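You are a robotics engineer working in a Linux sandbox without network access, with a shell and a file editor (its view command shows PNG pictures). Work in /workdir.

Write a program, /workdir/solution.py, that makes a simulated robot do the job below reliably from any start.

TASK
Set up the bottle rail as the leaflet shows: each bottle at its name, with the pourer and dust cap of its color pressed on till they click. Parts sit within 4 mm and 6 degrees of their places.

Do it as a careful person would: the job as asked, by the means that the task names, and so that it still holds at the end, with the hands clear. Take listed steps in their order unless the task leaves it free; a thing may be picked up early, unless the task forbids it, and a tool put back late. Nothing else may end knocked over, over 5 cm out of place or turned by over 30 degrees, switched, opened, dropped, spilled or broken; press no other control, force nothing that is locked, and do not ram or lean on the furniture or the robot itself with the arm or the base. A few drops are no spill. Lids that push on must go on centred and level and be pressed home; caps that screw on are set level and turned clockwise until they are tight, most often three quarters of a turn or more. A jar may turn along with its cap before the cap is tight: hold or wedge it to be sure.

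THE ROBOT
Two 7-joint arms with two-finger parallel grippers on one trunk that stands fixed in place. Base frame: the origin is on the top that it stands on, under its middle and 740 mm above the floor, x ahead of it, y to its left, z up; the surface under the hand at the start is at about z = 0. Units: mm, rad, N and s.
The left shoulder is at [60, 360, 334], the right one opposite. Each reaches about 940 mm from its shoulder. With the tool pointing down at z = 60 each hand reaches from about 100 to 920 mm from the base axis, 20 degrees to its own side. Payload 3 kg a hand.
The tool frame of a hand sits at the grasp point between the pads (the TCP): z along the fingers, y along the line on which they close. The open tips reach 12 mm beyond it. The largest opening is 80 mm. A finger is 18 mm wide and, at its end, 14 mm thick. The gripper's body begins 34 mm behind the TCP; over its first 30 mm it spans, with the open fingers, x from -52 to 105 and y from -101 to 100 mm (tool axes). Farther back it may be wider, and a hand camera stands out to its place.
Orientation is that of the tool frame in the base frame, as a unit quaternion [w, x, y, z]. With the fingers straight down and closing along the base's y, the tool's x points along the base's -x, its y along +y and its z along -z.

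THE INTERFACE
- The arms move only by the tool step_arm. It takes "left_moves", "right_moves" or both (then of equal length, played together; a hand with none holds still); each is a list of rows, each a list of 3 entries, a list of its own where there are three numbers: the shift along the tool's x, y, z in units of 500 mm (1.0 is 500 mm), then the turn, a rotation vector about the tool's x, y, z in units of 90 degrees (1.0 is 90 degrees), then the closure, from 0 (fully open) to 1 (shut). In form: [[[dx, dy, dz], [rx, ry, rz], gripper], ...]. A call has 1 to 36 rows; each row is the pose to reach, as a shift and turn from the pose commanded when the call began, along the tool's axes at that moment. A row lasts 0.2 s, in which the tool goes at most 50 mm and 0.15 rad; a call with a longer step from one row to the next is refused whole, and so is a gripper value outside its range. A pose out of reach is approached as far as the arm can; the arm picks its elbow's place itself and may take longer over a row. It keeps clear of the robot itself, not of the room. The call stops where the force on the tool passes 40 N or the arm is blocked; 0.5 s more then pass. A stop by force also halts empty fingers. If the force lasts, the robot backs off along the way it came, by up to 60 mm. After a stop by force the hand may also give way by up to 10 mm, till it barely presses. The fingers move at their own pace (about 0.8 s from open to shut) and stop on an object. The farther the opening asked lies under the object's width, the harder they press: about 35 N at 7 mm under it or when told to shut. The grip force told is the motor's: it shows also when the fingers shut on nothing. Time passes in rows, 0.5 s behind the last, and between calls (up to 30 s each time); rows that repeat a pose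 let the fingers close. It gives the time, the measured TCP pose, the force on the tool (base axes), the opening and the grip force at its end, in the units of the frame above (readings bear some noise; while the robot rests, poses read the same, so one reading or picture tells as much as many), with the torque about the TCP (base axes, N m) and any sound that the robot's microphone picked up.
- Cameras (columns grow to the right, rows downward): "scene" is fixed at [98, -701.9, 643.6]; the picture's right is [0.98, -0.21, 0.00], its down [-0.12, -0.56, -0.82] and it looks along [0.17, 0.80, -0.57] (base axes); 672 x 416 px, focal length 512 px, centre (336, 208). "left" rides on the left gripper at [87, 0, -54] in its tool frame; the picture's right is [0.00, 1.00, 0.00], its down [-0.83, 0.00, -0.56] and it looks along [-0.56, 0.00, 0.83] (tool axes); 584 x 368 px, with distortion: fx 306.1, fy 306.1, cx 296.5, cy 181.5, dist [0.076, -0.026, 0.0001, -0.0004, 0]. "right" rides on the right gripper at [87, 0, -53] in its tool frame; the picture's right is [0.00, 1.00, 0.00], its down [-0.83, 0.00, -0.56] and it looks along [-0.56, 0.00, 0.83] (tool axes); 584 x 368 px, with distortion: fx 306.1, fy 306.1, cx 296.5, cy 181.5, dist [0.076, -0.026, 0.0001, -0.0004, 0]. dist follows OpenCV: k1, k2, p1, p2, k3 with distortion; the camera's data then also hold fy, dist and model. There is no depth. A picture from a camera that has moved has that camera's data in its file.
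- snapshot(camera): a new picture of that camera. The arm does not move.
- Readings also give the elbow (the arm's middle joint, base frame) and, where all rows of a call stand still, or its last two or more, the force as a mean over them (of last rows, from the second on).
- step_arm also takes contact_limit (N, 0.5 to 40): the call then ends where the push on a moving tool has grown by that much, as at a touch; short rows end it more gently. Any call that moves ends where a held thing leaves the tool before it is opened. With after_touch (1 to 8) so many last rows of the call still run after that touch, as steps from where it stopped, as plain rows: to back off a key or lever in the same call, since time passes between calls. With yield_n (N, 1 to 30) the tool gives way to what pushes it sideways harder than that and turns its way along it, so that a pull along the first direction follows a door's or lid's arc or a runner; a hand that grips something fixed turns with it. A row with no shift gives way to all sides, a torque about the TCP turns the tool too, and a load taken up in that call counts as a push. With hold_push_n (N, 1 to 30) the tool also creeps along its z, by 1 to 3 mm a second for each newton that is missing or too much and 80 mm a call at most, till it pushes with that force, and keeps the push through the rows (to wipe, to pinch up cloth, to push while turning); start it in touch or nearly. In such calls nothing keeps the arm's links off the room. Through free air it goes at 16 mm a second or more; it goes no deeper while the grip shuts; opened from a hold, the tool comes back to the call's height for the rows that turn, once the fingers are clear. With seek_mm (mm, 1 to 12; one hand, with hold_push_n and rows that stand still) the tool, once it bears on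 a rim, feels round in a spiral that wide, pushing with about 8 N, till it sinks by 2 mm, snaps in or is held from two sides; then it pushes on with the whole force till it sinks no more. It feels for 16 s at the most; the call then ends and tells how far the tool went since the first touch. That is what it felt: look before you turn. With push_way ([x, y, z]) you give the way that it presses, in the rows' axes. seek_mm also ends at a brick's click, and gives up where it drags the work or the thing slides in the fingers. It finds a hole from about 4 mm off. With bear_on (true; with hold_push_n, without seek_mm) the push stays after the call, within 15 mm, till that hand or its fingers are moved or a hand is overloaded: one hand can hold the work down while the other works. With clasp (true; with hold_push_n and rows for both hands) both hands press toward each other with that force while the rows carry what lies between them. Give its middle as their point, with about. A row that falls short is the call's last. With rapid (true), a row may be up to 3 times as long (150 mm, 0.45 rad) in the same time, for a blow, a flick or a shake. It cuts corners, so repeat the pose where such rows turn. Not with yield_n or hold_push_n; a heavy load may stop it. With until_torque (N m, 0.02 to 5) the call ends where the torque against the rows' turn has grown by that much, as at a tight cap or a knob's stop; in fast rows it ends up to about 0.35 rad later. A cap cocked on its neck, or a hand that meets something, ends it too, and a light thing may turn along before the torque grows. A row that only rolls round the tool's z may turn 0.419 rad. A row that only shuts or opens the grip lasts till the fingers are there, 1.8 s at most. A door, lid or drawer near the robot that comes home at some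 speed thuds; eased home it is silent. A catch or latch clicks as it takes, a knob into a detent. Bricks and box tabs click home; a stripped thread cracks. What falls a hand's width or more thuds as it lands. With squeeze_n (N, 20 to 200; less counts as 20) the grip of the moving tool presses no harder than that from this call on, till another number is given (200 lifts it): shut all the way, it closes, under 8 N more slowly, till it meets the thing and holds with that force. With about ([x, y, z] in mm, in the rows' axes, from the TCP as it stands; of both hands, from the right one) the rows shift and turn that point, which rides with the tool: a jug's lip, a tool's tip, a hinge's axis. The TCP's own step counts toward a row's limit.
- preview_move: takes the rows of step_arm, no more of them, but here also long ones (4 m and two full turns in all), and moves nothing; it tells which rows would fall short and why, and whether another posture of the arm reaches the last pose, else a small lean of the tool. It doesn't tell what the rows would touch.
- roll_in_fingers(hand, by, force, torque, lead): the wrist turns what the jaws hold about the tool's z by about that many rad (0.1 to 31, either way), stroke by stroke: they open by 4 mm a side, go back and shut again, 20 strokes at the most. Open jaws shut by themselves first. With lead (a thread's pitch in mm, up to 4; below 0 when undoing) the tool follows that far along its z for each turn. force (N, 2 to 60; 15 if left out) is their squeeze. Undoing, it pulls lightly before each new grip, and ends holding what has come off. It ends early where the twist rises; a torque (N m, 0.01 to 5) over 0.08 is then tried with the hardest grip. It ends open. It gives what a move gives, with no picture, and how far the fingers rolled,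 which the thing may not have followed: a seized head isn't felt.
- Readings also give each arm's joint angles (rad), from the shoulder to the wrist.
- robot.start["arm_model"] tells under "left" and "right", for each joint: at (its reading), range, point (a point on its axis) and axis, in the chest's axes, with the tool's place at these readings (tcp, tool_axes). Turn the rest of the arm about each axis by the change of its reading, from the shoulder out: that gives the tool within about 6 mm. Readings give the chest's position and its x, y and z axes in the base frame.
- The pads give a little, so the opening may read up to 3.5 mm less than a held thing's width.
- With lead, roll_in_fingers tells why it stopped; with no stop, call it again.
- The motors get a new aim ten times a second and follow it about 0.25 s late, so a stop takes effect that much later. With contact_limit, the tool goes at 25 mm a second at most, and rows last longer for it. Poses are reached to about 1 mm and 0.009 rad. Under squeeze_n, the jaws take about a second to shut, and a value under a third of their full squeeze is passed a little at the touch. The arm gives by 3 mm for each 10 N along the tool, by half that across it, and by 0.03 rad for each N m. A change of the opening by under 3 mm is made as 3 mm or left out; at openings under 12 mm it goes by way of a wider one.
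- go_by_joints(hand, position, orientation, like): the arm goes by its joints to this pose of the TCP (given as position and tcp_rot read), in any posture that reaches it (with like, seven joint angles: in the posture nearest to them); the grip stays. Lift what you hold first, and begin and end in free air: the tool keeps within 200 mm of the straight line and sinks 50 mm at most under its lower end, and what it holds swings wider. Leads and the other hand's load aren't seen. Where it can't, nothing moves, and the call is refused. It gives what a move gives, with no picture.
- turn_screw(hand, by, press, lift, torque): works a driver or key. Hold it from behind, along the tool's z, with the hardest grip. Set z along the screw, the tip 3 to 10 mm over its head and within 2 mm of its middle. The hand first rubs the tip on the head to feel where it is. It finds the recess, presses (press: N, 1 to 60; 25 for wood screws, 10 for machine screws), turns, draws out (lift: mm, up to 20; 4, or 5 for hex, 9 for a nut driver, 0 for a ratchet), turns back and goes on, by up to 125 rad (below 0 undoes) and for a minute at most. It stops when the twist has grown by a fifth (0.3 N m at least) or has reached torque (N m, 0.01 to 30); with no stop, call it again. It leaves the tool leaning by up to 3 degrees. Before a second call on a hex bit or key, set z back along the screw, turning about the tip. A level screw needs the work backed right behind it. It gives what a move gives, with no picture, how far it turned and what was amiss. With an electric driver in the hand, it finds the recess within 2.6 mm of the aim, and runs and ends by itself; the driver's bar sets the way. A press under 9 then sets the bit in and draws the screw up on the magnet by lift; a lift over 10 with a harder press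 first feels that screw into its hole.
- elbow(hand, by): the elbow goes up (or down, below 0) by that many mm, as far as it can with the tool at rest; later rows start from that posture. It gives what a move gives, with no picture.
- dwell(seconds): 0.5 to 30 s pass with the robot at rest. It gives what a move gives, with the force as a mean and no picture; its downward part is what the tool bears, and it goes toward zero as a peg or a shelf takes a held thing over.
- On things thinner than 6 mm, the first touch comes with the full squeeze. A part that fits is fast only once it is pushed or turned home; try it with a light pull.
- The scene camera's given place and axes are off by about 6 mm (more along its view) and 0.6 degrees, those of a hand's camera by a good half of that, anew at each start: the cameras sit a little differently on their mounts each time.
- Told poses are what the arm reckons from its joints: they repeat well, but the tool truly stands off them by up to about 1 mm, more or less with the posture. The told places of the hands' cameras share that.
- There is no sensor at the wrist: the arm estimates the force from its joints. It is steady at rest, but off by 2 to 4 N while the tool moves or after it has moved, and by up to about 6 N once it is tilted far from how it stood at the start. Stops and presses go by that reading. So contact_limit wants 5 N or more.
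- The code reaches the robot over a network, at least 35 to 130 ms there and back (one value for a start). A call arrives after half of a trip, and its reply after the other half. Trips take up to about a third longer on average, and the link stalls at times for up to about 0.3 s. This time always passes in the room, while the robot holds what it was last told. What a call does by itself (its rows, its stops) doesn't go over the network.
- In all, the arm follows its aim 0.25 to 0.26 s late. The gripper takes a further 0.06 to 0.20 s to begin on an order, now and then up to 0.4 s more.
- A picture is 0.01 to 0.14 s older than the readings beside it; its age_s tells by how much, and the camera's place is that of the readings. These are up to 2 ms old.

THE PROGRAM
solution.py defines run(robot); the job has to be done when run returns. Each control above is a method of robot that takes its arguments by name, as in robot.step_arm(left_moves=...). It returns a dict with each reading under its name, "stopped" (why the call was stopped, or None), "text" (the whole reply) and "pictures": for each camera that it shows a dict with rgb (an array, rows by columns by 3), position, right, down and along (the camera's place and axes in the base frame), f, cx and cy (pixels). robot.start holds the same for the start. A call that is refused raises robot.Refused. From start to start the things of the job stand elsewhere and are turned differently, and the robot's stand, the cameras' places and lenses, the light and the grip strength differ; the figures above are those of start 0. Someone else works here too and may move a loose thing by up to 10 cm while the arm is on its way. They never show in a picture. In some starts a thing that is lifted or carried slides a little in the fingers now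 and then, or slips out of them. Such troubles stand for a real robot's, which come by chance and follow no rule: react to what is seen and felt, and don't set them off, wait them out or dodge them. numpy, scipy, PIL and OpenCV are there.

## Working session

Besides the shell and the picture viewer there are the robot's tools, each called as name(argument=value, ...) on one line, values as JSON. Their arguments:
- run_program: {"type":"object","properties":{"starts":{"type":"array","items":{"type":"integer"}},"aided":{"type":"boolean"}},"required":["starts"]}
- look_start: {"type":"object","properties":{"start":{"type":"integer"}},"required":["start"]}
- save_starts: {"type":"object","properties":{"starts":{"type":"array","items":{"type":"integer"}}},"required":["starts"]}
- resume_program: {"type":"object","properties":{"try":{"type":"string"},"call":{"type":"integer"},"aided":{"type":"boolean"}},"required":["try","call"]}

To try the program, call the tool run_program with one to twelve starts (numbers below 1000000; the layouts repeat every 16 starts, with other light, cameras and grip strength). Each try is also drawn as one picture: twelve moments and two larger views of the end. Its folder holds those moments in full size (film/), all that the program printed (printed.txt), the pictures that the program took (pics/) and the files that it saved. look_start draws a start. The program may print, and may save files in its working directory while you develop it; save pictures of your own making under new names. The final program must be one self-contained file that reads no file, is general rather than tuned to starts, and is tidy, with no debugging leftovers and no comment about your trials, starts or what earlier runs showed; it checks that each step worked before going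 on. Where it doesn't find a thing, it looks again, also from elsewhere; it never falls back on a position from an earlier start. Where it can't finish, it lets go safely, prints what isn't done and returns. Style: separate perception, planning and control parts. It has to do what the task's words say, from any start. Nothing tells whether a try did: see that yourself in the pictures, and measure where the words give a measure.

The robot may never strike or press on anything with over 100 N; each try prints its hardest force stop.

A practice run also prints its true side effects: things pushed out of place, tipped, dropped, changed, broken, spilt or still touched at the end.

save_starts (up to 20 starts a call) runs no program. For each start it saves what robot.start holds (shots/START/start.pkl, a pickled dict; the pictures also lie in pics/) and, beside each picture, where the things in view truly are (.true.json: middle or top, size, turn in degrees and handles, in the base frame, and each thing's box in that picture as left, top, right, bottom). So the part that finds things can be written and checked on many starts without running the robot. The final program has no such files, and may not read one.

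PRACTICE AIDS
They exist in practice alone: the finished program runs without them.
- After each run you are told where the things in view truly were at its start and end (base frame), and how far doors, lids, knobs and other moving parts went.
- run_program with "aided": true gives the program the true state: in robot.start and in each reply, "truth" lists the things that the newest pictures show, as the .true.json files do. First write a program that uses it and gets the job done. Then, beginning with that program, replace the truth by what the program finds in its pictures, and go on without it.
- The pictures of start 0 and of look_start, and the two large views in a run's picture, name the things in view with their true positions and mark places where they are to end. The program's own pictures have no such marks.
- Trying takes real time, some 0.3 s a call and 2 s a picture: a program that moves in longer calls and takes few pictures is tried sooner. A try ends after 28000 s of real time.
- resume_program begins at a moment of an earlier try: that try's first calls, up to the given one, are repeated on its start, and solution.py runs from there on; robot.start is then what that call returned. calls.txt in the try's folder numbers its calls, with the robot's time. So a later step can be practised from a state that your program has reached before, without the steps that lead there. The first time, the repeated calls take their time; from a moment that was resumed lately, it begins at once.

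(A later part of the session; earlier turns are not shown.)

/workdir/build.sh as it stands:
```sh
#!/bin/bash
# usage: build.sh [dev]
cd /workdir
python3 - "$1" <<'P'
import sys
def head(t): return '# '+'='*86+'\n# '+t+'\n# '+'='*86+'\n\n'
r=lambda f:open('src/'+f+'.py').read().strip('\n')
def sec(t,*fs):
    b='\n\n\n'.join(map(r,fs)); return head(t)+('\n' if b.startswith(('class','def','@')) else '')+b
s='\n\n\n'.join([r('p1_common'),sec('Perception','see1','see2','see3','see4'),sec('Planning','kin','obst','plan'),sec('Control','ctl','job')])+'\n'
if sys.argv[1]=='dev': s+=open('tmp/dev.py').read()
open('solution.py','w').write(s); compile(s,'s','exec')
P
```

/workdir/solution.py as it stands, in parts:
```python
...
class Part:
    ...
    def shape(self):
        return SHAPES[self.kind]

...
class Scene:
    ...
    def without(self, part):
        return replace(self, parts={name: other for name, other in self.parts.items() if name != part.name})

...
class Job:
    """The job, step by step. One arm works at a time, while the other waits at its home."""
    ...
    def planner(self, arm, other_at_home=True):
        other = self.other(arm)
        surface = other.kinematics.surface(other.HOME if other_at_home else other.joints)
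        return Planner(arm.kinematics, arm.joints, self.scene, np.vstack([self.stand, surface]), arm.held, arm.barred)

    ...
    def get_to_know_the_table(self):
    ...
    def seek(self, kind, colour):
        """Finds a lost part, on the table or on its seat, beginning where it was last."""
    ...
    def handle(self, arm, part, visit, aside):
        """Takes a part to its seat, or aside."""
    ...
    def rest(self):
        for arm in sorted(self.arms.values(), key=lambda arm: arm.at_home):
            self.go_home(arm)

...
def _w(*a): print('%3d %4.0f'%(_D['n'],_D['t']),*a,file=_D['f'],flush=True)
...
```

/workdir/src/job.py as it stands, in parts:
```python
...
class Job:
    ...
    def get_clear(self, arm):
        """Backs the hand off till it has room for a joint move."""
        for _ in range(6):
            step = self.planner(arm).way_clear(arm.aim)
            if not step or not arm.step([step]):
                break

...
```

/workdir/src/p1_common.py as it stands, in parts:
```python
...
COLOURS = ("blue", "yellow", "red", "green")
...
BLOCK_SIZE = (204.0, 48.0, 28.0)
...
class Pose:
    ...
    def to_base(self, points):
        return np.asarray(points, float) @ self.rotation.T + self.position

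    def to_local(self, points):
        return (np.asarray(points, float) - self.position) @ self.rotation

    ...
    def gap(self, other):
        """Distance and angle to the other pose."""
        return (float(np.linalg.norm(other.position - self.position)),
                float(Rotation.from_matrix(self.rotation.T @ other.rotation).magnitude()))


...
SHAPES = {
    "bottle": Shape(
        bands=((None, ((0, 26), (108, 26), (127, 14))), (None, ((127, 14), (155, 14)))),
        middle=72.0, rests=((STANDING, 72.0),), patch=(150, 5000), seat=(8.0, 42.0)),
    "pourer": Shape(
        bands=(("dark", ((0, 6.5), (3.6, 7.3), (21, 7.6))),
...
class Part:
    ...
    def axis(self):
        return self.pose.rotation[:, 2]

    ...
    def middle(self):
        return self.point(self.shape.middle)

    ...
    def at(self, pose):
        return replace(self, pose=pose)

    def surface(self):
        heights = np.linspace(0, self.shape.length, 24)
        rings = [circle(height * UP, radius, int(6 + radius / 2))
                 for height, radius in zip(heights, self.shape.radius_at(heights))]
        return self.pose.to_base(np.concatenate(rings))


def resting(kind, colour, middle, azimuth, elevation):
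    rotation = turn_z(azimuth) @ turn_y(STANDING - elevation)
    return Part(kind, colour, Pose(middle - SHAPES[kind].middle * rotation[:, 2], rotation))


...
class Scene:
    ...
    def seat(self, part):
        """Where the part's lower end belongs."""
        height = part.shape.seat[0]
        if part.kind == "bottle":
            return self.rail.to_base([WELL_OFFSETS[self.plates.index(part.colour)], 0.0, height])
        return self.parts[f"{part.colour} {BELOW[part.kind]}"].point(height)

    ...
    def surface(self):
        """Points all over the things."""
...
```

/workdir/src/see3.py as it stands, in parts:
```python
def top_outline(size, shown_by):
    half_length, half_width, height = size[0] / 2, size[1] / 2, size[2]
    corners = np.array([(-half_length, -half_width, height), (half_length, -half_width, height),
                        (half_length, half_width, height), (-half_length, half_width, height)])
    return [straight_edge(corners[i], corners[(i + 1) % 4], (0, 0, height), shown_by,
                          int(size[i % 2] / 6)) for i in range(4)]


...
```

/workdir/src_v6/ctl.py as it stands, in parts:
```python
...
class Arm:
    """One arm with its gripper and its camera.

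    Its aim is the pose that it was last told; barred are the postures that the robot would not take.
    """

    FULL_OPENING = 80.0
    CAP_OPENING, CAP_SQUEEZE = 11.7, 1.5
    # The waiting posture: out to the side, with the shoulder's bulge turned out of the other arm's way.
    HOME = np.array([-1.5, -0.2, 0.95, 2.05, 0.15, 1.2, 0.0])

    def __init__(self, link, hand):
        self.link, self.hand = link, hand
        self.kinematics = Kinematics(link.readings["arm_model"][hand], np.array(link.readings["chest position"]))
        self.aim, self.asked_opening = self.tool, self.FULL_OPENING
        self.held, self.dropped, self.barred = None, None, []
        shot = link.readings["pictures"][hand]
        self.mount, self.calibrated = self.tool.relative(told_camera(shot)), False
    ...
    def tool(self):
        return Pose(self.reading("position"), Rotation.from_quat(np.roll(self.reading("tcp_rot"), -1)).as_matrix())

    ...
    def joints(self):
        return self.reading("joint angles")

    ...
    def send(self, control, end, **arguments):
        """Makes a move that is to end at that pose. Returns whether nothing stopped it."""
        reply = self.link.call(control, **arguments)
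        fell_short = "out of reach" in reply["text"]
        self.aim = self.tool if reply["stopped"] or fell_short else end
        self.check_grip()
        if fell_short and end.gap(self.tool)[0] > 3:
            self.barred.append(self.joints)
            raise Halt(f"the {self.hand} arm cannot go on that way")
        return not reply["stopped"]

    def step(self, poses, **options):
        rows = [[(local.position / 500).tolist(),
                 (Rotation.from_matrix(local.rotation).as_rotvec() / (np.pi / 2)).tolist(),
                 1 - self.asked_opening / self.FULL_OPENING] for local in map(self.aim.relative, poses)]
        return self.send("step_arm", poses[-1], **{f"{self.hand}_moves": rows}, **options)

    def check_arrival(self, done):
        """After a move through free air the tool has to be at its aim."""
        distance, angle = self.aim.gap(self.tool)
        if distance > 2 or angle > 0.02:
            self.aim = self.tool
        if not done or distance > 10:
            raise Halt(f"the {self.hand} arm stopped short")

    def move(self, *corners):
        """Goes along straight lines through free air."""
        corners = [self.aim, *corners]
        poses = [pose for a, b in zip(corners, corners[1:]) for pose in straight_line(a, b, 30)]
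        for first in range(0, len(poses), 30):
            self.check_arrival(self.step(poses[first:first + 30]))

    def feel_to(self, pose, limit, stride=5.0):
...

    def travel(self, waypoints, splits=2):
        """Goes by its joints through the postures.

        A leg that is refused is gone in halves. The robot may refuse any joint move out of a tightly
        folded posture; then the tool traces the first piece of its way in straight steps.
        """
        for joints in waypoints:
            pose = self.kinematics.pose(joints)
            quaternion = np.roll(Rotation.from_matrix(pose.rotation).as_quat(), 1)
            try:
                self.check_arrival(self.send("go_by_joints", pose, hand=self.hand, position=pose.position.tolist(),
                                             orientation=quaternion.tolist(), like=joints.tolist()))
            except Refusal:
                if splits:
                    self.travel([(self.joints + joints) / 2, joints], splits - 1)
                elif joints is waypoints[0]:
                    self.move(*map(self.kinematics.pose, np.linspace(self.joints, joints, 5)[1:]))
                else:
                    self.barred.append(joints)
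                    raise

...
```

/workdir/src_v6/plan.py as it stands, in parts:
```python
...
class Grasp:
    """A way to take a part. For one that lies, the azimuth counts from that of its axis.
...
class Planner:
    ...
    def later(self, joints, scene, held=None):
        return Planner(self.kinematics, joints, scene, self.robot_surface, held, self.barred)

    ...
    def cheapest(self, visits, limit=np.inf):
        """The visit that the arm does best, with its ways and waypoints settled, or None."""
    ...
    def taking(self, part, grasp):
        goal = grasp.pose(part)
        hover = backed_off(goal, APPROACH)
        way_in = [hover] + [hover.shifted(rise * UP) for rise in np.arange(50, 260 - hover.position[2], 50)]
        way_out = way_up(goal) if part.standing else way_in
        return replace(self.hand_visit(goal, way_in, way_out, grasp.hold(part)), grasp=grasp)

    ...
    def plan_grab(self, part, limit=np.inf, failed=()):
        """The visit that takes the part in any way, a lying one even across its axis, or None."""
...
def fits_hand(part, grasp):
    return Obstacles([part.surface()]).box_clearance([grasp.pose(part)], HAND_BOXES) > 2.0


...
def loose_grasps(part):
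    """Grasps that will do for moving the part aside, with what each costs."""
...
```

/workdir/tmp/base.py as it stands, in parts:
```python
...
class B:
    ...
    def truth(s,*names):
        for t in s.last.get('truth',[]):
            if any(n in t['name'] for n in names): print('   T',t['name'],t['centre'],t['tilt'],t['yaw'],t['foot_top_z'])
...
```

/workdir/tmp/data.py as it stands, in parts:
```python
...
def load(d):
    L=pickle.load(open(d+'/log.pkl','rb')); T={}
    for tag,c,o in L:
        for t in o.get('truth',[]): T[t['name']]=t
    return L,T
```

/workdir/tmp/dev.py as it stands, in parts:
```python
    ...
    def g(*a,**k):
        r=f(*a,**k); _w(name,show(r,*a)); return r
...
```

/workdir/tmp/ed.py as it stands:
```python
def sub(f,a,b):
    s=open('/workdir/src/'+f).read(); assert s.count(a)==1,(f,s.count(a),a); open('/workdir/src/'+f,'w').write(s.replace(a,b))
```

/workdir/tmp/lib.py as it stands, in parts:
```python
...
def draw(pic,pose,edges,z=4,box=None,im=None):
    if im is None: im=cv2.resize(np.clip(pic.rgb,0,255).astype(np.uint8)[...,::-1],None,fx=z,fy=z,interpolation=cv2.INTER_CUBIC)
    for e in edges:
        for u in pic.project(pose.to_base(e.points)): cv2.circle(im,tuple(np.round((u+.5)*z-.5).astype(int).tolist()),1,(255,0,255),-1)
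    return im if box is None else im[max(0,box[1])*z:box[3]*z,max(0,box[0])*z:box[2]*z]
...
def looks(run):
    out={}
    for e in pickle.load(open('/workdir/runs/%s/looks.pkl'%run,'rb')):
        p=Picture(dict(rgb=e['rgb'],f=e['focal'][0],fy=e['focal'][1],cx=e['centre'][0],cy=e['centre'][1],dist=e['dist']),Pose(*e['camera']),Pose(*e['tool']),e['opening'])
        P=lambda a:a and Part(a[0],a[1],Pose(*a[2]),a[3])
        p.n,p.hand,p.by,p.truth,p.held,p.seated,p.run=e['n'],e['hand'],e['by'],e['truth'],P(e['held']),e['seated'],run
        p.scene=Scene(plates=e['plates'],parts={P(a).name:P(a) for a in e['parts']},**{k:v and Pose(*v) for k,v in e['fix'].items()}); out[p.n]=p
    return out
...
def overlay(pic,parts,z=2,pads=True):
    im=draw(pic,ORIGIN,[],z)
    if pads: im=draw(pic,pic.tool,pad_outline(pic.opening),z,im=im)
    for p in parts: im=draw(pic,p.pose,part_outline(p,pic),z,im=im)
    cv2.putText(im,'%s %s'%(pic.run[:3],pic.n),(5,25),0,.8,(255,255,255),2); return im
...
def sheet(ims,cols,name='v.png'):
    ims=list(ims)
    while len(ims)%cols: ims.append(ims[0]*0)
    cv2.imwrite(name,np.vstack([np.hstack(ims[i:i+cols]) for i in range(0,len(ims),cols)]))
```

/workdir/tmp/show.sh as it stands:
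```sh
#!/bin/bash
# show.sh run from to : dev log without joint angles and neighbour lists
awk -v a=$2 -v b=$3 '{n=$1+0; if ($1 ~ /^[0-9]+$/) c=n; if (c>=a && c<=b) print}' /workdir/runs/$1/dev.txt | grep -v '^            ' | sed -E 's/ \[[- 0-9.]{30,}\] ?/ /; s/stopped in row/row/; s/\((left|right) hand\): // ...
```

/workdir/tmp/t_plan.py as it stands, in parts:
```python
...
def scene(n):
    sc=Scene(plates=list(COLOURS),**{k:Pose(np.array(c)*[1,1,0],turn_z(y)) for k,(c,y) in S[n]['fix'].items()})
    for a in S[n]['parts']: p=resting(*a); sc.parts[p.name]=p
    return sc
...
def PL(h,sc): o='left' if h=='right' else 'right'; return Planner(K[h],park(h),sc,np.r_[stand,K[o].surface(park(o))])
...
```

```bash
cd /workdir/tmp; cat > e2.py <<'E'
from ed import sub
sub('ctl.py','''        """Makes a move that is to end at that pose. Returns whether nothing stopped it."""''',
'''        """Makes a move that is to end at that pose. Returns what stopped it, or None."""''')
sub('ctl.py','''        return not reply["stopped"]
''','''        return reply["stopped"]
''')
sub('ctl.py','''    def check_arrival(self, done):
''','''    def may_resume(self, stop):
        """Whether a move was stopped for the loss of a part that is still in the fingers."""
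        return self.held is not None and "left the tool" in str(stop)

    def check_arrival(self, stop):
''')
sub('ctl.py','''        if not done or distance > 10:''','''        if stop or distance > 10:''')
sub('ctl.py','''    def move(self, *corners):
''','''    def move(self, *corners, resumes=RESUMES):
''')
sub('ctl.py','''            self.check_arrival(self.step(poses[first:first + 30]))
''','''            stop = self.step(poses[first:first + 30])
            if resumes and self.may_resume(stop):
                nearest = np.argmin([np.dot(self.tool.gap(pose), [1, 320]) for pose in poses[first:first + 30]])
                self.move(*poses[first + nearest:], resumes=resumes - 1)
                return
            self.check_arrival(stop)
''')
sub('ctl.py','''    def travel(self, waypoints, splits=2):
''','''    def go_by_joints(self, joints):
        pose = self.kinematics.pose(joints)
        quaternion = np.roll(Rotation.from_matrix(pose.rotation).as_quat(), 1)
        for _ in range(self.RESUMES + 1):
            stop = self.send("go_by_joints", pose, hand=self.hand, position=pose.position.tolist(),
                             orientation=quaternion.tolist(), like=joints.tolist())
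            if not self.may_resume(stop):
                break
        self.check_arrival(stop)

    def travel(self, waypoints, splits=2):
''')
sub('ctl.py','''            pose = self.kinematics.pose(joints)
            quaternion = np.roll(Rotation.from_matrix(pose.rotation).as_quat(), 1)
            try:
                self.check_arrival(self.send("go_by_joints", pose, hand=self.hand, position=pose.position.tolist(),
                                             orientation=quaternion.tolist(), like=joints.tolist()))
''','''            try:
                self.go_by_joints(joints)
''')
sub('ctl.py','''    CAP_OPENING, CAP_SQUEEZE = 11.7, 1.5
''','''    CAP_OPENING, CAP_SQUEEZE = 11.7, 1.5
    RESUMES = 4
''')
sub('job.py','''            if not step or not arm.step([step]):''','''            if not step or arm.step([step]):''')
E
python3 e2.py; grep -n 'step(\|send(\|check_arrival' ../src/*.py; cat t_rand.py | head -50; sed -n '/def box_clearance/,$p' ../src/obst.py
```

```text
../src/ctl.py:103:    def send(self, control, end, **arguments):
../src/ctl.py:114:    def step(self, poses, **options):
../src/ctl.py:118:        return self.send("step_arm", poses[-1], **{f"{self.hand}_moves": rows}, **options)
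../src/ctl.py:124:    def check_arrival(self, stop):
../src/ctl.py:137:            stop = self.step(poses[first:first + 30])
../src/ctl.py:142:            self.check_arrival(stop)
../src/ctl.py:146:        self.step(straight_line(self.aim, pose, stride)[:36], contact_limit=limit)
../src/ctl.py:150:        self.step([self.tool])
../src/ctl.py:156:            stop = self.send("go_by_joints", pose, hand=self.hand, position=pose.position.tolist(),
../src/ctl.py:160:        self.check_arrival(stop)
../src/ctl.py:185:            self.step([self.aim])
../src/ctl.py:207:                self.step([self.aim])
../src/job.py:63:            if not step or arm.step([step]):
import t_plan
from t_plan import *
base_scene=t_plan.scene
def flat(p): return p[:,:2]
def random_scene(seed):
    rng=np.random.default_rng(seed); b=base_scene(seed%16); taken=[flat(stand[stand[:,2]<160])]
    def free(pts,gap): return cKDTree(np.concatenate(taken)).query(flat(pts))[0].min()>gap and pts[:,0].max()<745 and pts[:,1].max()<700
    def fill(size): return lattice(np.linspace(-.5,.5,30),np.linspace(-.5,.5,14),[0])*size
    sc=Scene(plates=list(COLOURS))
    for name,size,s,a in (('leaflet',LEAFLET_SIZE,25,.12),('rail',RAIL_SIZE,30,.5),('block',BLOCK_SIZE,30,.2)):
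        o=getattr(b,name)
        for k in range(1000):
            f=max(1-k/500,0); P=Pose(o.position+f*np.r_[rng.normal(0,s,2),0],o.rotation@turn_z(f*rng.normal(0,a)))
            if free(P.to_base(fill(size)),20): break
        setattr(sc,name,P); taken.append(flat(P.to_base(fill(size))))
    for p in b.parts.values():
        if p.kind=='pourer' and p.standing: sc.parts[p.name]=p.at(sc.block.carry(b.block.relative(p.pose))); continue
        for k in range(3000):
            m=p.middle+np.r_[rng.normal(0,40+k/30,2),0]; q=resting(p.kind,p.colour,m,rng.uniform(-np.pi,np.pi),np.arcsin(p.axis[2].clip(-1,1)))
            if 85<m[0]<625 and -400<m[1]<610 and free(q.surface(),25): break
        sc.parts[p.name]=q; taken.append(flat(q.surface()))
    return sc
t_plan.scene=random_scene
if __name__=='__main__':
    for n in range(int(sys.argv[1]),int(sys.argv[2])):
        try: print(job(n),flush=True)
        except Exception as e:
            import traceback; print(n,'CRASH',traceback.format_exc(),flush=True)
    def box_clearance(self, poses, boxes):
        """The least gap of boxes in the tool's axes, over the poses."""
        boxes, least = np.array(boxes, float), 40.0
        low, high = boxes[:, 0].min(axis=0) - least, boxes[:, 1].max(axis=0) + least
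        near = self.points[np.linalg.norm(self.points[:, :2] - poses[0].position[:2], axis=1) < 300]
        local = np.concatenate([pose.to_local(near) for pose in poses])
        local = local[((local > low) & (local < high)).all(axis=1), None]
        beyond = np.maximum(boxes[:, 0] - local, local - boxes[:, 1])
        gaps = np.linalg.norm(np.maximum(beyond, 0), axis=-1) + np.minimum(beyond.max(axis=-1), 0)
        return float(gaps.min(initial=least))

    def body_clearance(self, poses):
        corners = np.concatenate([box_corners(box) for box in HAND_BOXES])
        room = min(self.room_clearance(pose.to_base(corners)).min() for pose in (poses[0], poses[-1]))
        return min(self.box_clearance(poses, HAND_BOXES), float(room))


def stand_surface(shoulders):
    """Points round the robot's mast, which leans backward, and round the feet of its arms."""
    points = [circle(np.array([-0.15 * height, 0, height]), 60 if height < 135 else 32, 18)
              for height in range(0, 800, 15)]
    for shoulder in shoulders:
        foot = shoulder * [1, 1, 0]
        points += [circle(foot + height * UP, np.interp(height, (65, 110), (98, 80)), 72)
                   for height in range(0, 250, 8)]
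        points.append(box_surface((120, 190, 70), 15) + foot - [100, 0, 0])
    return np.concatenate(points)
```

```bash
cd /workdir/tmp; cat > t_drop.py <<'E'
from t_plan import *
import lib
def case(seed,kind='pourer'):
    rng=np.random.default_rng(seed); sc=scene(seed%16); c=COLOURS[rng.integers(4)]
    for k in SHAPES:
        for cc in COLOURS:
            p=sc.parts[cc+' '+k]
            if k=='bottle' or (k=='pourer' and (kind=='cap' or cc!=c and rng.random()<.6)) or (k==kind=='cap' and cc!=c and rng.random()<.5): sc.parts[p.name]=p.at(Pose(sc.seat(p),np.eye(3)))
    p=sc.parts.pop(c+' '+kind); tree=cKDTree(np.concatenate(sc.surface()+[stand]))
    while 1:
        el,h=SHAPES[kind].rests[rng.integers(1,3) if kind=='pourer' else 1]
        m=sc.rail.to_base([rng.uniform(-230,230),rng.uniform(-140,140),h]); q=resting(kind,c,m,rng.uniform(-np.pi,np.pi),el)
        l=sc.rail.to_local(q.surface()); lf=sc.leaflet.to_local(m)
        if tree.query(q.surface())[0].min()>4 and not ((np.abs(l[:,:2])<[152,42]).all(1)).any() and not (np.abs(lf[:2])<[210,96]).all() and not (np.abs(sc.block.to_local(m)[:2])<[102,24]).all(): break
    sc.parts[q.name]=q; return sc,q
def job(a):
    seed,kind=a; sc,q=case(seed,kind); t=time.time()
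    G=[(v.cost,h,v) for h in K for v in [PL(h,sc).plan_grab(q)] if v]
    l=sc.rail.to_local(q.middle); az=np.degrees(np.arctan2(*(sc.rail.rotation.T@q.axis)[[1,0]]))
    s='%3d %s rail(%4.0f,%4.0f) base(%4.0f,%4.0f) az %4.0f el %3.0f '%(seed,kind,l[0],l[1],q.middle[0],q.middle[1],az,np.degrees(np.arcsin(q.axis[2])))
    if not G: return s+'NONE %.0fs'%(time.time()-t)
    c,h,v=min(G,key=lambda g:g[0]); g=v.grasp
    return s+'%s a%.0f l%.0f h%.0f r%.0f o%.0f c%.1f %.0fs'%(h[0],np.degrees(g.azimuth),np.degrees(g.lean),g.height,np.degrees(g.roll),v.opening,c,time.time()-t)
if __name__=='__main__':
    from multiprocessing import Pool
    seeds=eval(sys.argv[2])
    for s in Pool(2).imap(job,[(n,sys.argv[1]) for n in seeds]): print(s,flush=True)
E
export OMP_NUM_THREADS=1 OPENBLAS_NUM_THREADS=1; time timeout 570 python3 t_drop.py pourer 'range(80)' > drop_p.txt; wc -l drop_p.txt; grep -c NONE drop_p.txt; grep -c ' r0 ' drop_p.txt; grep NONE drop_p.txt
```

```text
80 drop_p.txt
13
56
  3 pourer rail(-187, -19) base( 202, 332) az   43 el  21 NONE 27s
  6 pourer rail( 224,  37) base( 471,  63) az   91 el  -2 NONE 15s
  7 pourer rail( -92, 105) base( 188, 217) az -178 el  -2 NONE 19s
 18 pourer rail( 216,  18) base( 529, 193) az   45 el  21 NONE 20s
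 25 pourer rail(-229, -86) base(  68,  64) az  177 el  21 NONE 18s
 27 pourer rail( 198,  81) base(  65, 211) az   49 el  -2 NONE 20s
 47 pourer rail( 215, -50) base( 455,  42) az  -87 el  -2 NONE 15s
 50 pourer rail( -45, -66) base( 280,  78) az  168 el  -2 NONE 19s
 54 pourer rail(-190, -13) base(  82, 213) az   88 el  21 NONE 29s
 55 pourer rail(-199,  -2) base(  81, 110) az  -58 el  21 NONE 19s
 60 pourer rail(-221,  19) base( 519, -16) az  -43 el  -2 NONE 17s
 65 pourer rail( 203,  26) base(  71,  86) az  116 el  21 NONE 19s
 69 pourer rail( -11,  89) base( 266, 141) az  -10 el  -2 NONE 19s
real	7m46.671s
user	14m30.681s
sys	0m44.598s
```

```bash
cd /workdir; pgrep -af python | head; diff -rq src src_v6; grep -n 'def plan_grab' -A18 src/plan.py; grep -n 'def rolled_grasps' -A12 src/plan.py; grep -v NONE tmp/drop_p.txt | grep -v ' r0 '
```

```text
Files src/ctl.py and src_v6/ctl.py differ
Files src/job.py and src_v6/job.py differ
Files src/p1_common.py and src_v6/p1_common.py differ
Files src/see3.py and src_v6/see3.py differ
Files src/see4.py and src_v6/see4.py differ
314:    def plan_grab(self, part, limit=np.inf, failed=()):
315-        """The visit that takes the part in any way, a lying one even across its axis, or None."""
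316-        beside = self.later(self.joints, self.scene.without(part))
317-        for grasps in (loose_grasps(part), rolled_grasps(part)):
318-            visits = []
319-            for cost, grasp in grasps:
320-                cost += grasp.doubt(failed)
321-                if cost < limit and fits_hand(part, grasp):
322-                    visit = beside.taking(part, grasp)
323-                    visits.append(replace(visit, cost=visit.cost + cost))
324-            best = self.cheapest(visits, limit)
325-            if best:
326-                return best
327-        return None
328-
329-    def plan_put_down(self, part, limit=np.inf):
330-        """The visit that puts the held part down, to rest like the given one, or None."""
331-        return self.cheapest([self.letting_go(part.pose.carry(self.held.pose.relative(ORIGIN)))], limit)
332-
421:def rolled_grasps(part):
422-    """The last resort for a lying pourer: grasps with the hand tipped sideways that still reach round it."""
423-    if part.kind == "pourer" and not part.standing:
424-        for (cost, grasp), roll in product(loose_grasps(part), np.radians([12, -12, 20, -20])):
425-            grasp = replace(grasp, roll=roll)
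426-            depth = grasp.hold(part).point(grasp.height)[2]
427-            if depth < 7.5:
428-                yield cost + 2.0 + 2 * abs(roll) + 0.1 * depth, grasp
 12 pourer rail( -69, -75) base( 452, 149) az  -83 el  21 l a180 l12 h38 r-12 o40 c4.5 25s
 26 pourer rail(  25, -91) base( 299, 178) az -169 el  -2 r a30 l-35 h38 r12 o51 c5.6 19s
 29 pourer rail(-171,-134) base( 177, 287) az   58 el  21 r a150 l20 h38 r12 o50 c6.1 24s
 36 pourer rail(-117,-100) base( 456, 133) az  134 el  21 r a195 l-35 h30 r-12 o39 c5.0 23s
 45 pourer rail(   5,  78) base( 370,  90) az -157 el  -2 r a30 l20 h30 r-12 o41 c5.7 20s
 46 pourer rail( 200,-116) base( 112, 207) az -177 el  -2 r a180 l-35 h30 r20 o40 c5.1 16s
 51 pourer rail( 132, -79) base( 355,  47) az  161 el  -2 l a165 l-35 h30 r-12 o41 c4.9 18s
 63 pourer rail(-138, -92) base( 110, 130) az  -27 el  -2 r a330 l0 h30 r-12 o41 c5.9 27s
 66 pourer rail( -13,  98) base( 293, 244) az -150 el  -2 l a180 l-35 h30 r20 o40 c5.5 19s
 75 pourer rail( 199,  70) base(  72, 219) az   19 el  21 r a345 l20 h38 r20 o40 c5.9 22s
 77 pourer rail( -58,  82) base( 380, 152) az -171 el  21 r a30 l20 h30 r-12 o41 c6.4 36s
```

```bash
cd /workdir/tmp; cat > e3.py <<'E'
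from ed import sub
sub('plan.py','''        for grasps in (loose_grasps(part), rolled_grasps(part)):''','''        for grasps in (loose_grasps(part), end_grasps(part), rolled_grasps(part)):''')
sub('plan.py','''def rolled_grasps(part):
''','''def end_grasps(part):
    """Grasps of a lying pourer by its two ends, with the hand tipped towards its slope."""
    if part.kind == "pourer" and not part.standing:
        for side, lean in product((1, -1), np.radians([0, 12, -12, 20, -20, -30, -40])):
            yield 2.0 + abs(lean), Grasp(side * np.pi / 2, lean, part.shape.length / 2, roll=0.6 * side * part.axis[2])


def rolled_grasps(part):
''')
E
python3 e3.py
cat > hack_end.py <<'E'

# ---- test hack: take each pourer by its ends a few times
_count=Counter()
def _hack_handle(self,arm,part,visit,aside):
    if part.kind!='pourer' or part.standing or _count[part.name]>=3: return _handle(self,arm,part,visit,aside)
    _count[part.name]+=1; want=np.radians([0,-30,20,-12,12,-40,-20][sum(_count.values())%7]); best=None
    for a in self.arms.values():
        pl=self.planner(a); beside=pl.later(pl.joints,self.scene.without(part))
        v=pl.cheapest([replace(t,cost=t.cost+6*abs(g.lean-want)) for c,g in end_grasps(part) if fits_hand(part,g) for t in [beside.taking(part,g)]])
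        if v and (not best or v.cost<best[1].cost): best=a,v
    _w('HACK ends',part.name,'el %.2f'%part.axis[2],best and best[1].grasp,best and best[1].opening)
    if not best: _count[part.name]=3; return
    _handle(self,best[0],part,best[1],True); self.tries[part.name]=0; self.moved_aside[part.name]=0
_handle=Job.handle; Job.handle=_hack_handle
def _hack_run(robot):
    job=Job(robot); job.get_to_know_the_table()
    for _ in range(14):
        try:
            todo=[p for p in job.scene.parts.values() if p.kind=='pourer' and not p.standing and _count[p.name]<3]
            if not todo: break
            p=min(todo,key=lambda p:_count[p.name])
            if p.name in job.lost: job.seek(p.kind,p.colour); continue
            job.handle(None,p,None,True)
        except Mishap as m: print(m)
    job.rest()
_run=_hack_run
E
cd ..; ./build.sh dev; cat tmp/hack_end.py >> solution.py; cd tmp; python3 - <<'E'
import pickle
S=pickle.load(open('scenes.pkl','rb'))
for n in range(16): print(n,[(a[1],round(a[4],2)) for a in S[n]['parts'] if a[0]=='pourer' and a[4]<1])
E
export OMP_NUM_THREADS=1 OPENBLAS_NUM_THREADS=1; time timeout 500 python3 t_drop.py pourer '[3,6,7,18,25,27,47,50,54,55,60,65,69,12,26,45,63]'
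```

```text
0 [('yellow', np.float64(0.35)), ('red', np.float64(0.35))]
1 [('blue', np.float64(0.35)), ('yellow', np.float64(0.35)), ('red', np.float64(0.35)), ('green', np.float64(0.35))]
2 [('yellow', np.float64(0.35)), ('red', np.float64(0.35))]
3 [('red', np.float64(0.35))]
4 [('yellow', np.float64(0.35)), ('red', np.float64(0.35))]
5 [('blue', np.float64(0.35)), ('yellow', np.float64(0.35)), ('red', np.float64(0.35))]
6 [('red', np.float64(0.35))]
7 [('yellow', np.float64(0.35)), ('red', np.float64(0.35))]
8 [('blue', np.float64(-0.03)), ('red', np.float64(-0.03))]
9 []
10 [('red', np.float64(0.35))]
11 [('yellow', np.float64(0.35))]
12 [('red', np.float64(0.35))]
13 [('blue', np.float64(0.35)), ('red', np.float64(0.35))]
14 [('red', np.float64(0.35))]
15 [('blue', np.float64(0.35)), ('red', np.float64(0.35))]
  3 pourer rail(-187, -19) base( 202, 332) az   43 el  21 NONE 24s
  6 pourer rail( 224,  37) base( 471,  63) az   91 el  -2 NONE 15s
  7 pourer rail( -92, 105) base( 188, 217) az -178 el  -2 r a90 l0 h35 r-1 o80 c4.2 11s
 18 pourer rail( 216,  18) base( 529, 193) az   45 el  21 NONE 17s
 25 pourer rail(-229, -86) base(  68,  64) az  177 el  21 NONE 15s
 27 pourer rail( 198,  81) base(  65, 211) az   49 el  -2 NONE 17s
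 47 pourer rail( 215, -50) base( 455,  42) az  -87 el  -2 NONE 15s
 50 pourer rail( -45, -66) base( 280,  78) az  168 el  -2 NONE 21s
 54 pourer rail(-190, -13) base(  82, 213) az   88 el  21 NONE 26s
 55 pourer rail(-199,  -2) base(  81, 110) az  -58 el  21 NONE 18s
 60 pourer rail(-221,  19) base( 519, -16) az  -43 el  -2 NONE 14s
 65 pourer rail( 203,  26) base(  71,  86) az  116 el  21 NONE 18s
 69 pourer rail( -11,  89) base( 266, 141) az  -10 el  -2 l a-90 l12 h35 r1 o80 c4.1 5s
 12 pourer rail( -69, -75) base( 452, 149) az  -83 el  21 l a180 l12 h38 r-12 o40 c4.5 22s
 26 pourer rail(  25, -91) base( 299, 178) az -169 el  -2 r a-90 l12 h35 r1 o80 c3.8 6s
 45 pourer rail(   5,  78) base( 370,  90) az -157 el  -2 r a30 l20 h30 r-12 o41 c5.7 22s
 63 pourer rail(-138, -92) base( 110, 130) az  -27 el  -2 r a330 l0 h30 r-12 o41 c5.9 19s
real	2m23.235s
user	4m18.386s
sys	0m24.051s
```

run_program(starts=[1025,1032], aided=true)

```text
start 1025: the program ran to its end; ended at 121 s after 67 calls; force stops 0; side effects: none; picture: runs/037_start1025/film.png
truly, at the start (base frame, mm): bottle rail middle [274.0, 55.0, 25.0], turned 164.0 degrees; small light rum bottle middle [287.0, 403.0, 78.0], turned 100.0 degrees; small gold rum bottle middle [495.0, 236.0, 78.0], turned -108.0 degrees; small dark rum bottle middle [333.0, 251.0, 78.0], turned -84.0 degrees; small lime juice bottle middle [417.0, 358.0, 78.0], turned -13.0 degrees; blue pourer middle [432.0, -265.0, 19.0], turned 65.0 degrees; blue dust cap middle [211.0, -247.0, 8.0], turned 104.0 degrees; yellow pourer middle [472.0, -58.0, 19.0], turned 2.0 degrees; yellow dust cap middle [214.0, -117.0, 8.0], turned -39.0 degrees; red pourer middle [487.0, -293.0, 19.0], turned 132.0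 degrees; red dust cap middle [335.0, -98.0, 8.0], turned -161.0 degrees; green pourer middle [494.0, -157.0, 19.0], turned -20.0 degrees; green dust cap middle [311.0, -258.0, 16.0], turned -95.0 degrees; leaflet middle [656.0, 40.0, 133.0], turned -92.0 degrees; drying block middle [385.0, -250.0, 14.0], turned -90.0 degrees
truly, at the end (base frame, mm): bottle rail middle [274.0, 55.0, 25.0], turned 164.0 degrees; small light rum bottle middle [287.0, 403.0, 78.0], turned 100.0 degrees; small gold rum bottle middle [495.0, 236.0, 78.0], turned -108.0 degrees; small dark rum bottle middle [333.0, 251.0, 78.0], turned -84.0 degrees; small lime juice bottle middle [417.0, 358.0, 78.0], turned -13.0 degrees; blue pourer middle [510.0, -476.0, 19.0], turned 65.0 degrees; blue dust cap middle [211.0, -247.0, 8.0], turned 104.0 degrees; yellow pourer middle [472.0, -58.0, 19.0], turned 2.0 degrees; red pourer middle [487.0, -293.0, 19.0], turned 132.0 degrees; red dust cap middle [335.0, -98.0, 8.0], turned -161.0 degrees; green pourer middle [494.0, -157.0, 19.0], turned -20.0 degrees; green dust cap middle [311.0, -258.0, 16.0], turned -95.0 degrees
Trying again: the blue pourer lies otherwise than planned.

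start 1032: the program ran to its end; ended at 246 s after 128 calls; force stops 0; side effects: none; picture: runs/037_start1032/film.png
truly, at the start (base frame, mm): bottle rail middle [276.0, 18.0, 25.0], turned -90.0 degrees; small light rum bottle middle [361.0, 373.0, 78.0], turned 17.0 degrees; small gold rum bottle middle [468.0, 155.0, 78.0], turned 23.0 degrees; small dark rum bottle middle [173.0, 220.0, 78.0], turned 162.0 degrees; small lime juice bottle middle [577.0, 352.0, 78.0], turned -85.0 degrees; blue pourer middle [473.0, -228.0, 14.0], turned 30.0 degrees; blue dust cap middle [318.0, -338.0, 8.0], turned 174.0 degrees; yellow pourer middle [385.0, -156.0, 42.0], turned -70.0 degrees; yellow dust cap middle [92.0, -217.0, 8.0], turned -13.0 degrees; red pourer middle [487.0, -284.0, 14.0], turned -9.0 degrees; red dust cap middle [395.0, -82.0, 8.0], turned -146.0 degrees; green pourer middle [402.0, -203.0, 42.0], turned -70.0 degrees; green dust cap middle [210.0, -314.0, 8.0], turned -165.0 degrees; leaflet middle [647.0, 45.0, 133.0], turned -94.0 degrees; drying block middle [410.0, -226.0, 14.0], turned -70.0 degrees
truly, at the end (base frame, mm): bottle rail middle [276.0, 18.0, 25.0], turned -90.0 degrees; small light rum bottle middle [361.0, 373.0, 78.0], turned 17.0 degrees; small gold rum bottle middle [468.0, 155.0, 78.0], turned 23.0 degrees; small dark rum bottle middle [173.0, 220.0, 78.0], turned 162.0 degrees; small lime juice bottle middle [577.0, 352.0, 78.0], turned -85.0 degrees; blue pourer middle [418.0, -423.0, 15.0], turned -23.0 degrees; blue dust cap middle [318.0, -338.0, 8.0], turned 174.0 degrees; yellow pourer middle [383.0, -151.0, 42.0], turned -69.0 degrees; yellow dust cap middle [92.0, -217.0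, 8.0], turned -13.0 degrees; red pourer middle [563.0, -378.0, 14.0], turned -121.0 degrees; red dust cap middle [395.0, -82.0, 8.0], turned -146.0 degrees; green pourer middle [401.0, -198.0, 42.0], turned -69.0 degrees; green dust cap middle [210.0, -314.0, 8.0], turned -165.0 degrees
```

```bash
cd /workdir; for r in 037_start1025 037_start1032; do echo "#### $r"; tmp/show.sh $r 33 200 150 | grep -v ' gj \|^$' | grep 'HACK\|take_hold\|MISHAP\|moved\|STOP\|plan_move\| 2[0-9]\.[0-9] *$\| 3[0-9]\.[0-9] *$' ; done
```

```text
#### 037_start1025
 40   65 take_hold 0.63 err(depth,lat,z) [-0.  -0.4  0.5] tilt 68/70
 41   67   st r 1  [432.1, -263.8, 25.1] F [1.5, -2.1, -0.3] w 68.1 26.0 
 42   69   st r 8  [431.7, -242.2, 217.6] F [0.1, -1.1, -1.9] w 68.1 26.2 
 42   69 plan_move_aside [ 509. -476.   17.]
 44   77   st r 10  [509.8, -473.9, 53.7] F [-0.4, -1.3, -1.5] w 68.1 26.4 
 45   79   st r 6 8.0 [508.9, -473.6, 25.3] F [1.2, -1.1, 1.6] w 68.1 25.7  STOP row 6 limit
 47   83 HACK ends blue pourer el 0.38 Grasp(azimuth=-1.5707963267948966, lean=np.float64(-0.6981317007977318), height=34.75, setback=0.0, roll=np.flo
 53   92   (truth moved) blue pourer [432.0, -265.0, 19.0] -> [510.0, -476.0, 19.0] 70
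 58   98   st r 7 8.0 [509.0, -474.5, 24.7] F [0.9, -2.3, 0.7] w 80.1 0.1  STOP row 7 limit
 58   98 take_hold 0.85 err(depth,lat,z) [0.1 0.3 2.1] tilt 67/70
 59  100   st r 1  [509.1, -475.3, 24.8] F [-0.3, -1.4, 0.9] w 67.5 25.7 
 60  102   st r 8  [450.0, -455.6, 194.8] F [-0.5, -4.0, -1.2] w 67.5 25.4 
 60  102 plan_move_aside [ 510. -476.   18.]
 62  110   st r 10  [509.2, -474.2, 53.5] F [1.5, -2.9, 0.8] w 67.5 25.8 
 63  113   st r 6 8.0 [510.2, -474.7, 24.6] F [0.0, -2.6, 1.6] w 67.5 26.1  STOP row 6 limit
#### 037_start1032
 36   63 take_hold 0.77 err(depth,lat,z) [1.1 0.3 0.6] tilt 90/92
 37   64   st r 1  [487.6, -284.6, 16.3] F [-1.5, -0.1, 0.6] w 68.3 31.6 
 38   67   st r 10  [531.9, -301.2, 247.8] F [-2.0, -0.7, 0.0] w 68.3 31.8 
 38   67 plan_move_aside [ 564. -379.   15.]
 40   75   st r 10  [564.3, -378.2, 46.7] F [-1.9, 0.8, 1.1] w 68.3 31.4 
 41   77   st r 7 8.0 [563.5, -379.3, 16.2] F [-2.0, 1.1, 2.7] w 68.3 32.1 
 43   81 HACK ends blue pourer el -0.04 Grasp(azimuth=-1.5707963267948966, lean=np.float64(0.0), height=34.75, setback=0.0, roll=np.float64(0.02601567
 47   86   (truth moved) blue pourer [473.0, -228.0, 14.0] -> [480.0, -226.0, 15.0] 92
 47   86   (truth moved) yellow pourer [385.0, -156.0, 42.0] -> [383.0, -151.0, 42.0] 0
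 47   86   (truth moved) red pourer [487.0, -284.0, 14.0] -> [559.0, -387.0, 15.0] 92
 47   86   (truth moved) green pourer [402.0, -203.0, 42.0] -> [401.0, -198.0, 42.0] 0
 47   86   (truth moved) drying block [410.0, -226.0, 14.0] -> [410.0, -221.0, 14.0] 0
 52   92 take_hold 0.83 err(depth,lat,z) [ 1.4 -0.4 -0.3] tilt 91/92
 53   94   st r 1  [480.8, -225.8, 14.7] F [-1.4, -1.2, -0.4] w 68.3 32.3 
 54   96   st r 9  [479.6, -223.5, 260.4] F [0.4, -0.5, -1.4] w 68.3 31.6 
 54   96 plan_move_aside [ 400. -424.   15.]
 56  108   st r 10  [399.0, -424.2, 44.8] F [-1.1, -0.4, 0.1] w 68.3 32.2 
 57  109   st r 6 8.0 [399.3, -424.1, 15.4] F [-1.3, 0.4, 0.0] w 68.3 32.4 
 59  113 HACK ends red pourer el 0.01 Grasp(azimuth=1.5707963267948966, lean=np.float64(-0.20943951023931956), height=34.75, setback=0.0, roll=np.floa
 63  120   (truth moved) blue pourer [480.0, -226.0, 15.0] -> [390.0, -426.0, 15.0] 92
 68  126 take_hold 0.82 err(depth,lat,z) [ 0.6  0.8 -0.4] tilt 90/92
 69  127   st r 1  [559.2, -387.8, 14.5] F [-0.7, -0.7, 1.2] w 68.3 31.9 
 70  130   st r 10  [551.5, -406.3, 258.1] F [-0.2, -0.9, -0.8] w 68.3 32.0 
 70  130 plan_move_aside [ 545. -398.   15.]
 72  137   st r 10  [545.1, -398.7, 44.4] F [0.3, 0.4, 0.6] w 68.3 32.1 
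 73  139   st r 7 8.0 [545.2, -398.0, 15.1] F [-0.8, 1.0, 1.0] w 68.3 31.2 
 75  142 HACK ends blue pourer el -0.01 Grasp(azimuth=-1.5707963267948966, lean=np.float64(0.20943951023931956), height=34.75, setback=0.0, roll=np.fl
 79  150   (truth moved) red pourer [559.0, -387.0, 15.0] -> [545.0, -396.0, 14.0] 92
 84  155 take_hold 0.85 err(depth,lat,z) [ 1.4 -0.9 -0.4] tilt 91/92
 85  157   st r 1  [391.7, -426.7, 15.0] F [-0.2, -0.3, 0.2] w 68.3 32.3 
 86  158   st r 5  [372.8, -433.4, 108.4] F [-1.2, -0.4, 0.5] w 68.3 32.0 
 86  158 plan_move_aside [ 421. -424.   15.]
 86  158 MISHAP a move was refused: it found no way there; nothing moved
 86  158   REFUSED go_by_joints right a move was refused: it found no way there; nothing moved [421.0371292189967, -424.2683862913046, 310.14531417336
 86  158 MISHAP a move was refused: it found no way there; nothing moved
 86  158   REFUSED go_by_joints right a move was refused: it found no way there; nothing moved [506.88123293756246, -469.6945821325828, 261.4788814238
 90  183   st r 10  [420.7, -424.6, 44.8] F [0.1, 0.4, 1.6] w 68.3 31.7 
 91  185   st r 7 8.0 [421.0, -424.0, 15.2] F [-1.1, -0.2, 1.9] w 68.3 32.1 
 93  189 HACK ends red pourer el 0.00 Grasp(azimuth=1.5707963267948966, lean=np.float64(-0.6981317007977318), height=34.75, setback=0.0, roll=np.float
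 97  196   (truth moved) blue pourer [390.0, -426.0, 15.0] -> [427.0, -427.0, 15.0] 92
102  201 take_hold 0.83 err(depth,lat,z) [ 0.5 -0.6  1. ] tilt 89/92
103  203   st r 1  [544.2, -396.4, 15.7] F [0.6, 1.4, 1.6] w 68.3 31.8 
104  205   st r 10  [517.3, -451.6, 237.7] F [-0.1, 0.3, -0.2] w 68.3 32.3 
104  205 plan_move_aside [ 565. -378.   15.]
106  211   st r 10  [564.5, -379.1, 45.7] F [0.1, -0.9, 1.1] w 68.3 31.7 
107  213   st r 7 8.0 [564.4, -379.0, 15.7] F [1.2, -0.2, 0.6] w 68.3 31.9 
109  217 HACK ends blue pourer el -0.02 Grasp(azimuth=-1.5707963267948966, lean=np.float64(-0.3490658503988659), height=34.75, setback=0.0, roll=np.fl
113  223   (truth moved) red pourer [545.0, -396.0, 14.0] -> [563.0, -378.0, 14.0] 92
118  228 take_hold 0.87 err(depth,lat,z) [ 1.   0.8 -0.4] tilt 90/92
119  230   st r 1  [428.1, -427.4, 15.6] F [-1.1, 0.3, 0.3] w 68.3 31.5 
120  233   st r 10  [458.1, -438.2, 254.8] F [-1.1, -0.5, -0.5] w 68.3 31.8 
120  233 plan_move_aside [ 421. -424.   15.]
122  238   st r 10  [420.7, -424.2, 45.3] F [-1.7, -0.4, 0.8] w 68.3 32.1 
123  240   st r 7 8.0 [421.2, -424.4, 16.3] F [-1.6, -0.1, 0.5] w 68.3 31.3 
```

```bash
cd /workdir; tmp/show.sh 037_start1032 26 47 200; cd tmp; cat > t_1032.py <<'E'
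from t_plan import *
L=looks('037_start1032')
ims=[]
for k in sorted(L):
    if 24<k<50:
        p=L[k]; print(k,p.by,p.truth.get('drying block',{}).get('centre'),p.truth.get('blue pourer',{}).get('centre'), p.scene.block and p.scene.block.position.round(1)); im=overlay(p,[q for q in p.scene.parts.values() if q.kind=='pourer'],z=1,pads=False)
        if p.scene.block: im=draw(p,p.scene.block,top_outline(BLOCK_SIZE,'bright'),1,im=im)
        ims.append(im)
sheet(ims[:4],2)
E
python3 t_1032.py
```

```text
 26   50   gj l [549. 278. 359.] dq 1.57 dt 4.6 off 0.04 
 27   52   gj l [522. 610. 389.] dq 1.04 dt 2.4 off 0.07 
 28   55   gj r [ 533. -299.  248.] dq 1.46 dt 3.1 off 0.03 
 29   57   st r 5  [532.8, -298.3, 98.3] F [-1.6, 1.2, -1.0] w 79.9 0.1 
 31   58 find_parts 
 32   59   st r 2  [505.6, -290.9, 48.8] F [-2.0, -0.1, 0.5] w 79.9 0.1 
 35   61   st r 1  [502.3, -289.4, 42.0] F [-1.8, -0.1, 0.7] w 79.9 0.0 
 36   63   st r 6 8.0 [487.8, -284.7, 16.4] F [-0.1, -1.5, 2.0] w 79.9 0.1 
 36   63 take_hold 0.77 err(depth,lat,z) [1.1 0.3 0.6] tilt 90/92
 37   64   st r 1  [487.6, -284.6, 16.3] F [-1.5, -0.1, 0.6] w 68.3 31.6 
 38   67   st r 10  [531.9, -301.2, 247.8] F [-2.0, -0.7, 0.0] w 68.3 31.8 
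 38   67 plan_move_aside [ 564. -379.   15.]
 39   73   gj r [ 564. -379.  311.] dq 1.22 dt 5.8 off 0.03 
 40   75   st r 10  [564.3, -378.2, 46.7] F [-1.9, 0.8, 1.1] w 68.3 31.4 
 41   77   st r 7 8.0 [563.5, -379.3, 16.2] F [-2.0, 1.1, 2.7] w 68.3 32.1 
 42   78   st r 1  [563.5, -379.3, 16.2] F [-1.5, 0.5, 1.5] w 79.9 0.1 
 43   81   st r 10  [563.7, -378.8, 311.2] F [-1.6, -0.3, 0.3] w 79.9 0.1 
 43   81 HACK ends blue pourer el -0.04 Grasp(azimuth=-1.5707963267948966, lean=np.float64(0.0), height=34.75, setback=0.0, roll=np.float64(0.02601567297626185)) 80.0
 44   84   gj r [ 472. -226.  260.] dq 0.65 dt 2.6 off 0.05 
 45   85   st r 5  [472.3, -225.8, 110.1] F [-0.4, -1.0, 0.8] w 79.9 0.0 
 47   86   (truth moved) blue pourer [473.0, -228.0, 14.0] -> [480.0, -226.0, 15.0] 92
 47   86   (truth moved) yellow pourer [385.0, -156.0, 42.0] -> [383.0, -151.0, 42.0] 0
 47   86   (truth moved) red pourer [487.0, -284.0, 14.0] -> [559.0, -387.0, 15.0] 92
 47   86   (truth moved) green pourer [402.0, -203.0, 42.0] -> [401.0, -198.0, 42.0] 0
 47   86   (truth moved) drying block [410.0, -226.0, 14.0] -> [410.0, -221.0, 14.0] 0
 47   86 find_parts 
25 ['read_rail', 'rail_views', 'view'] [410.0, -226.0, 14.0] [473.0, -228.0, 14.0] [ 412.3 -225.     0. ]
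31 ['handle', 'take', 'sight'] [410.0, -226.0, 14.0] [473.0, -228.0, 14.0] [ 412.3 -225.     0. ]
34 ['_hack_handle', 'handle', 'take'] [410.0, -226.0, 14.0] [473.0, -228.0, 14.0] [ 412.3 -225.     0. ]
47 ['handle', 'take', 'sight'] [410.0, -221.0, 14.0] [480.0, -226.0, 15.0] [ 412.3 -225.     0. ]
```

View /workdir/tmp/v.png

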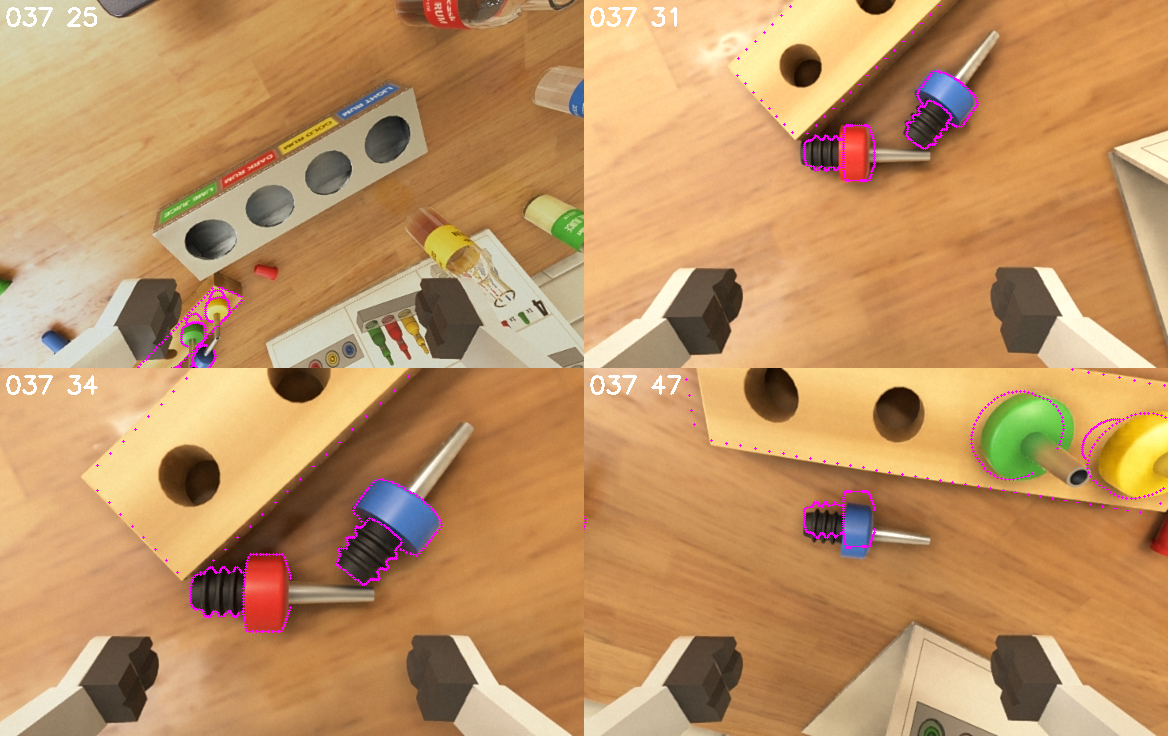

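```bash
cd /workdir
cp -r src src_v7; ./build.sh dev; python3 -c "import ast;ast.parse(open('solution.py').read())"; awk 'length>120' src/*.py | wc -l; cat tmp/sum.sh
```

```text
0
#!/bin/bash
# sum.sh runs... : mishaps and moved things per run
for r in "$@"; do echo "## $r: $(tail -1 /workdir/runs/$r/dev.txt)"; grep -E "MISHAP|REFUSED|aside|thud|OUT-OF" /workdir/runs/$r/dev.txt | grep -v "a move was refused: it found no way there; nothing moved$" | sed -E 's/ \[[- 0-9.]{30,}\] ?/ /; s/a move was refused: it found no way there; nothing moved//' | cut -c1-130; done
```

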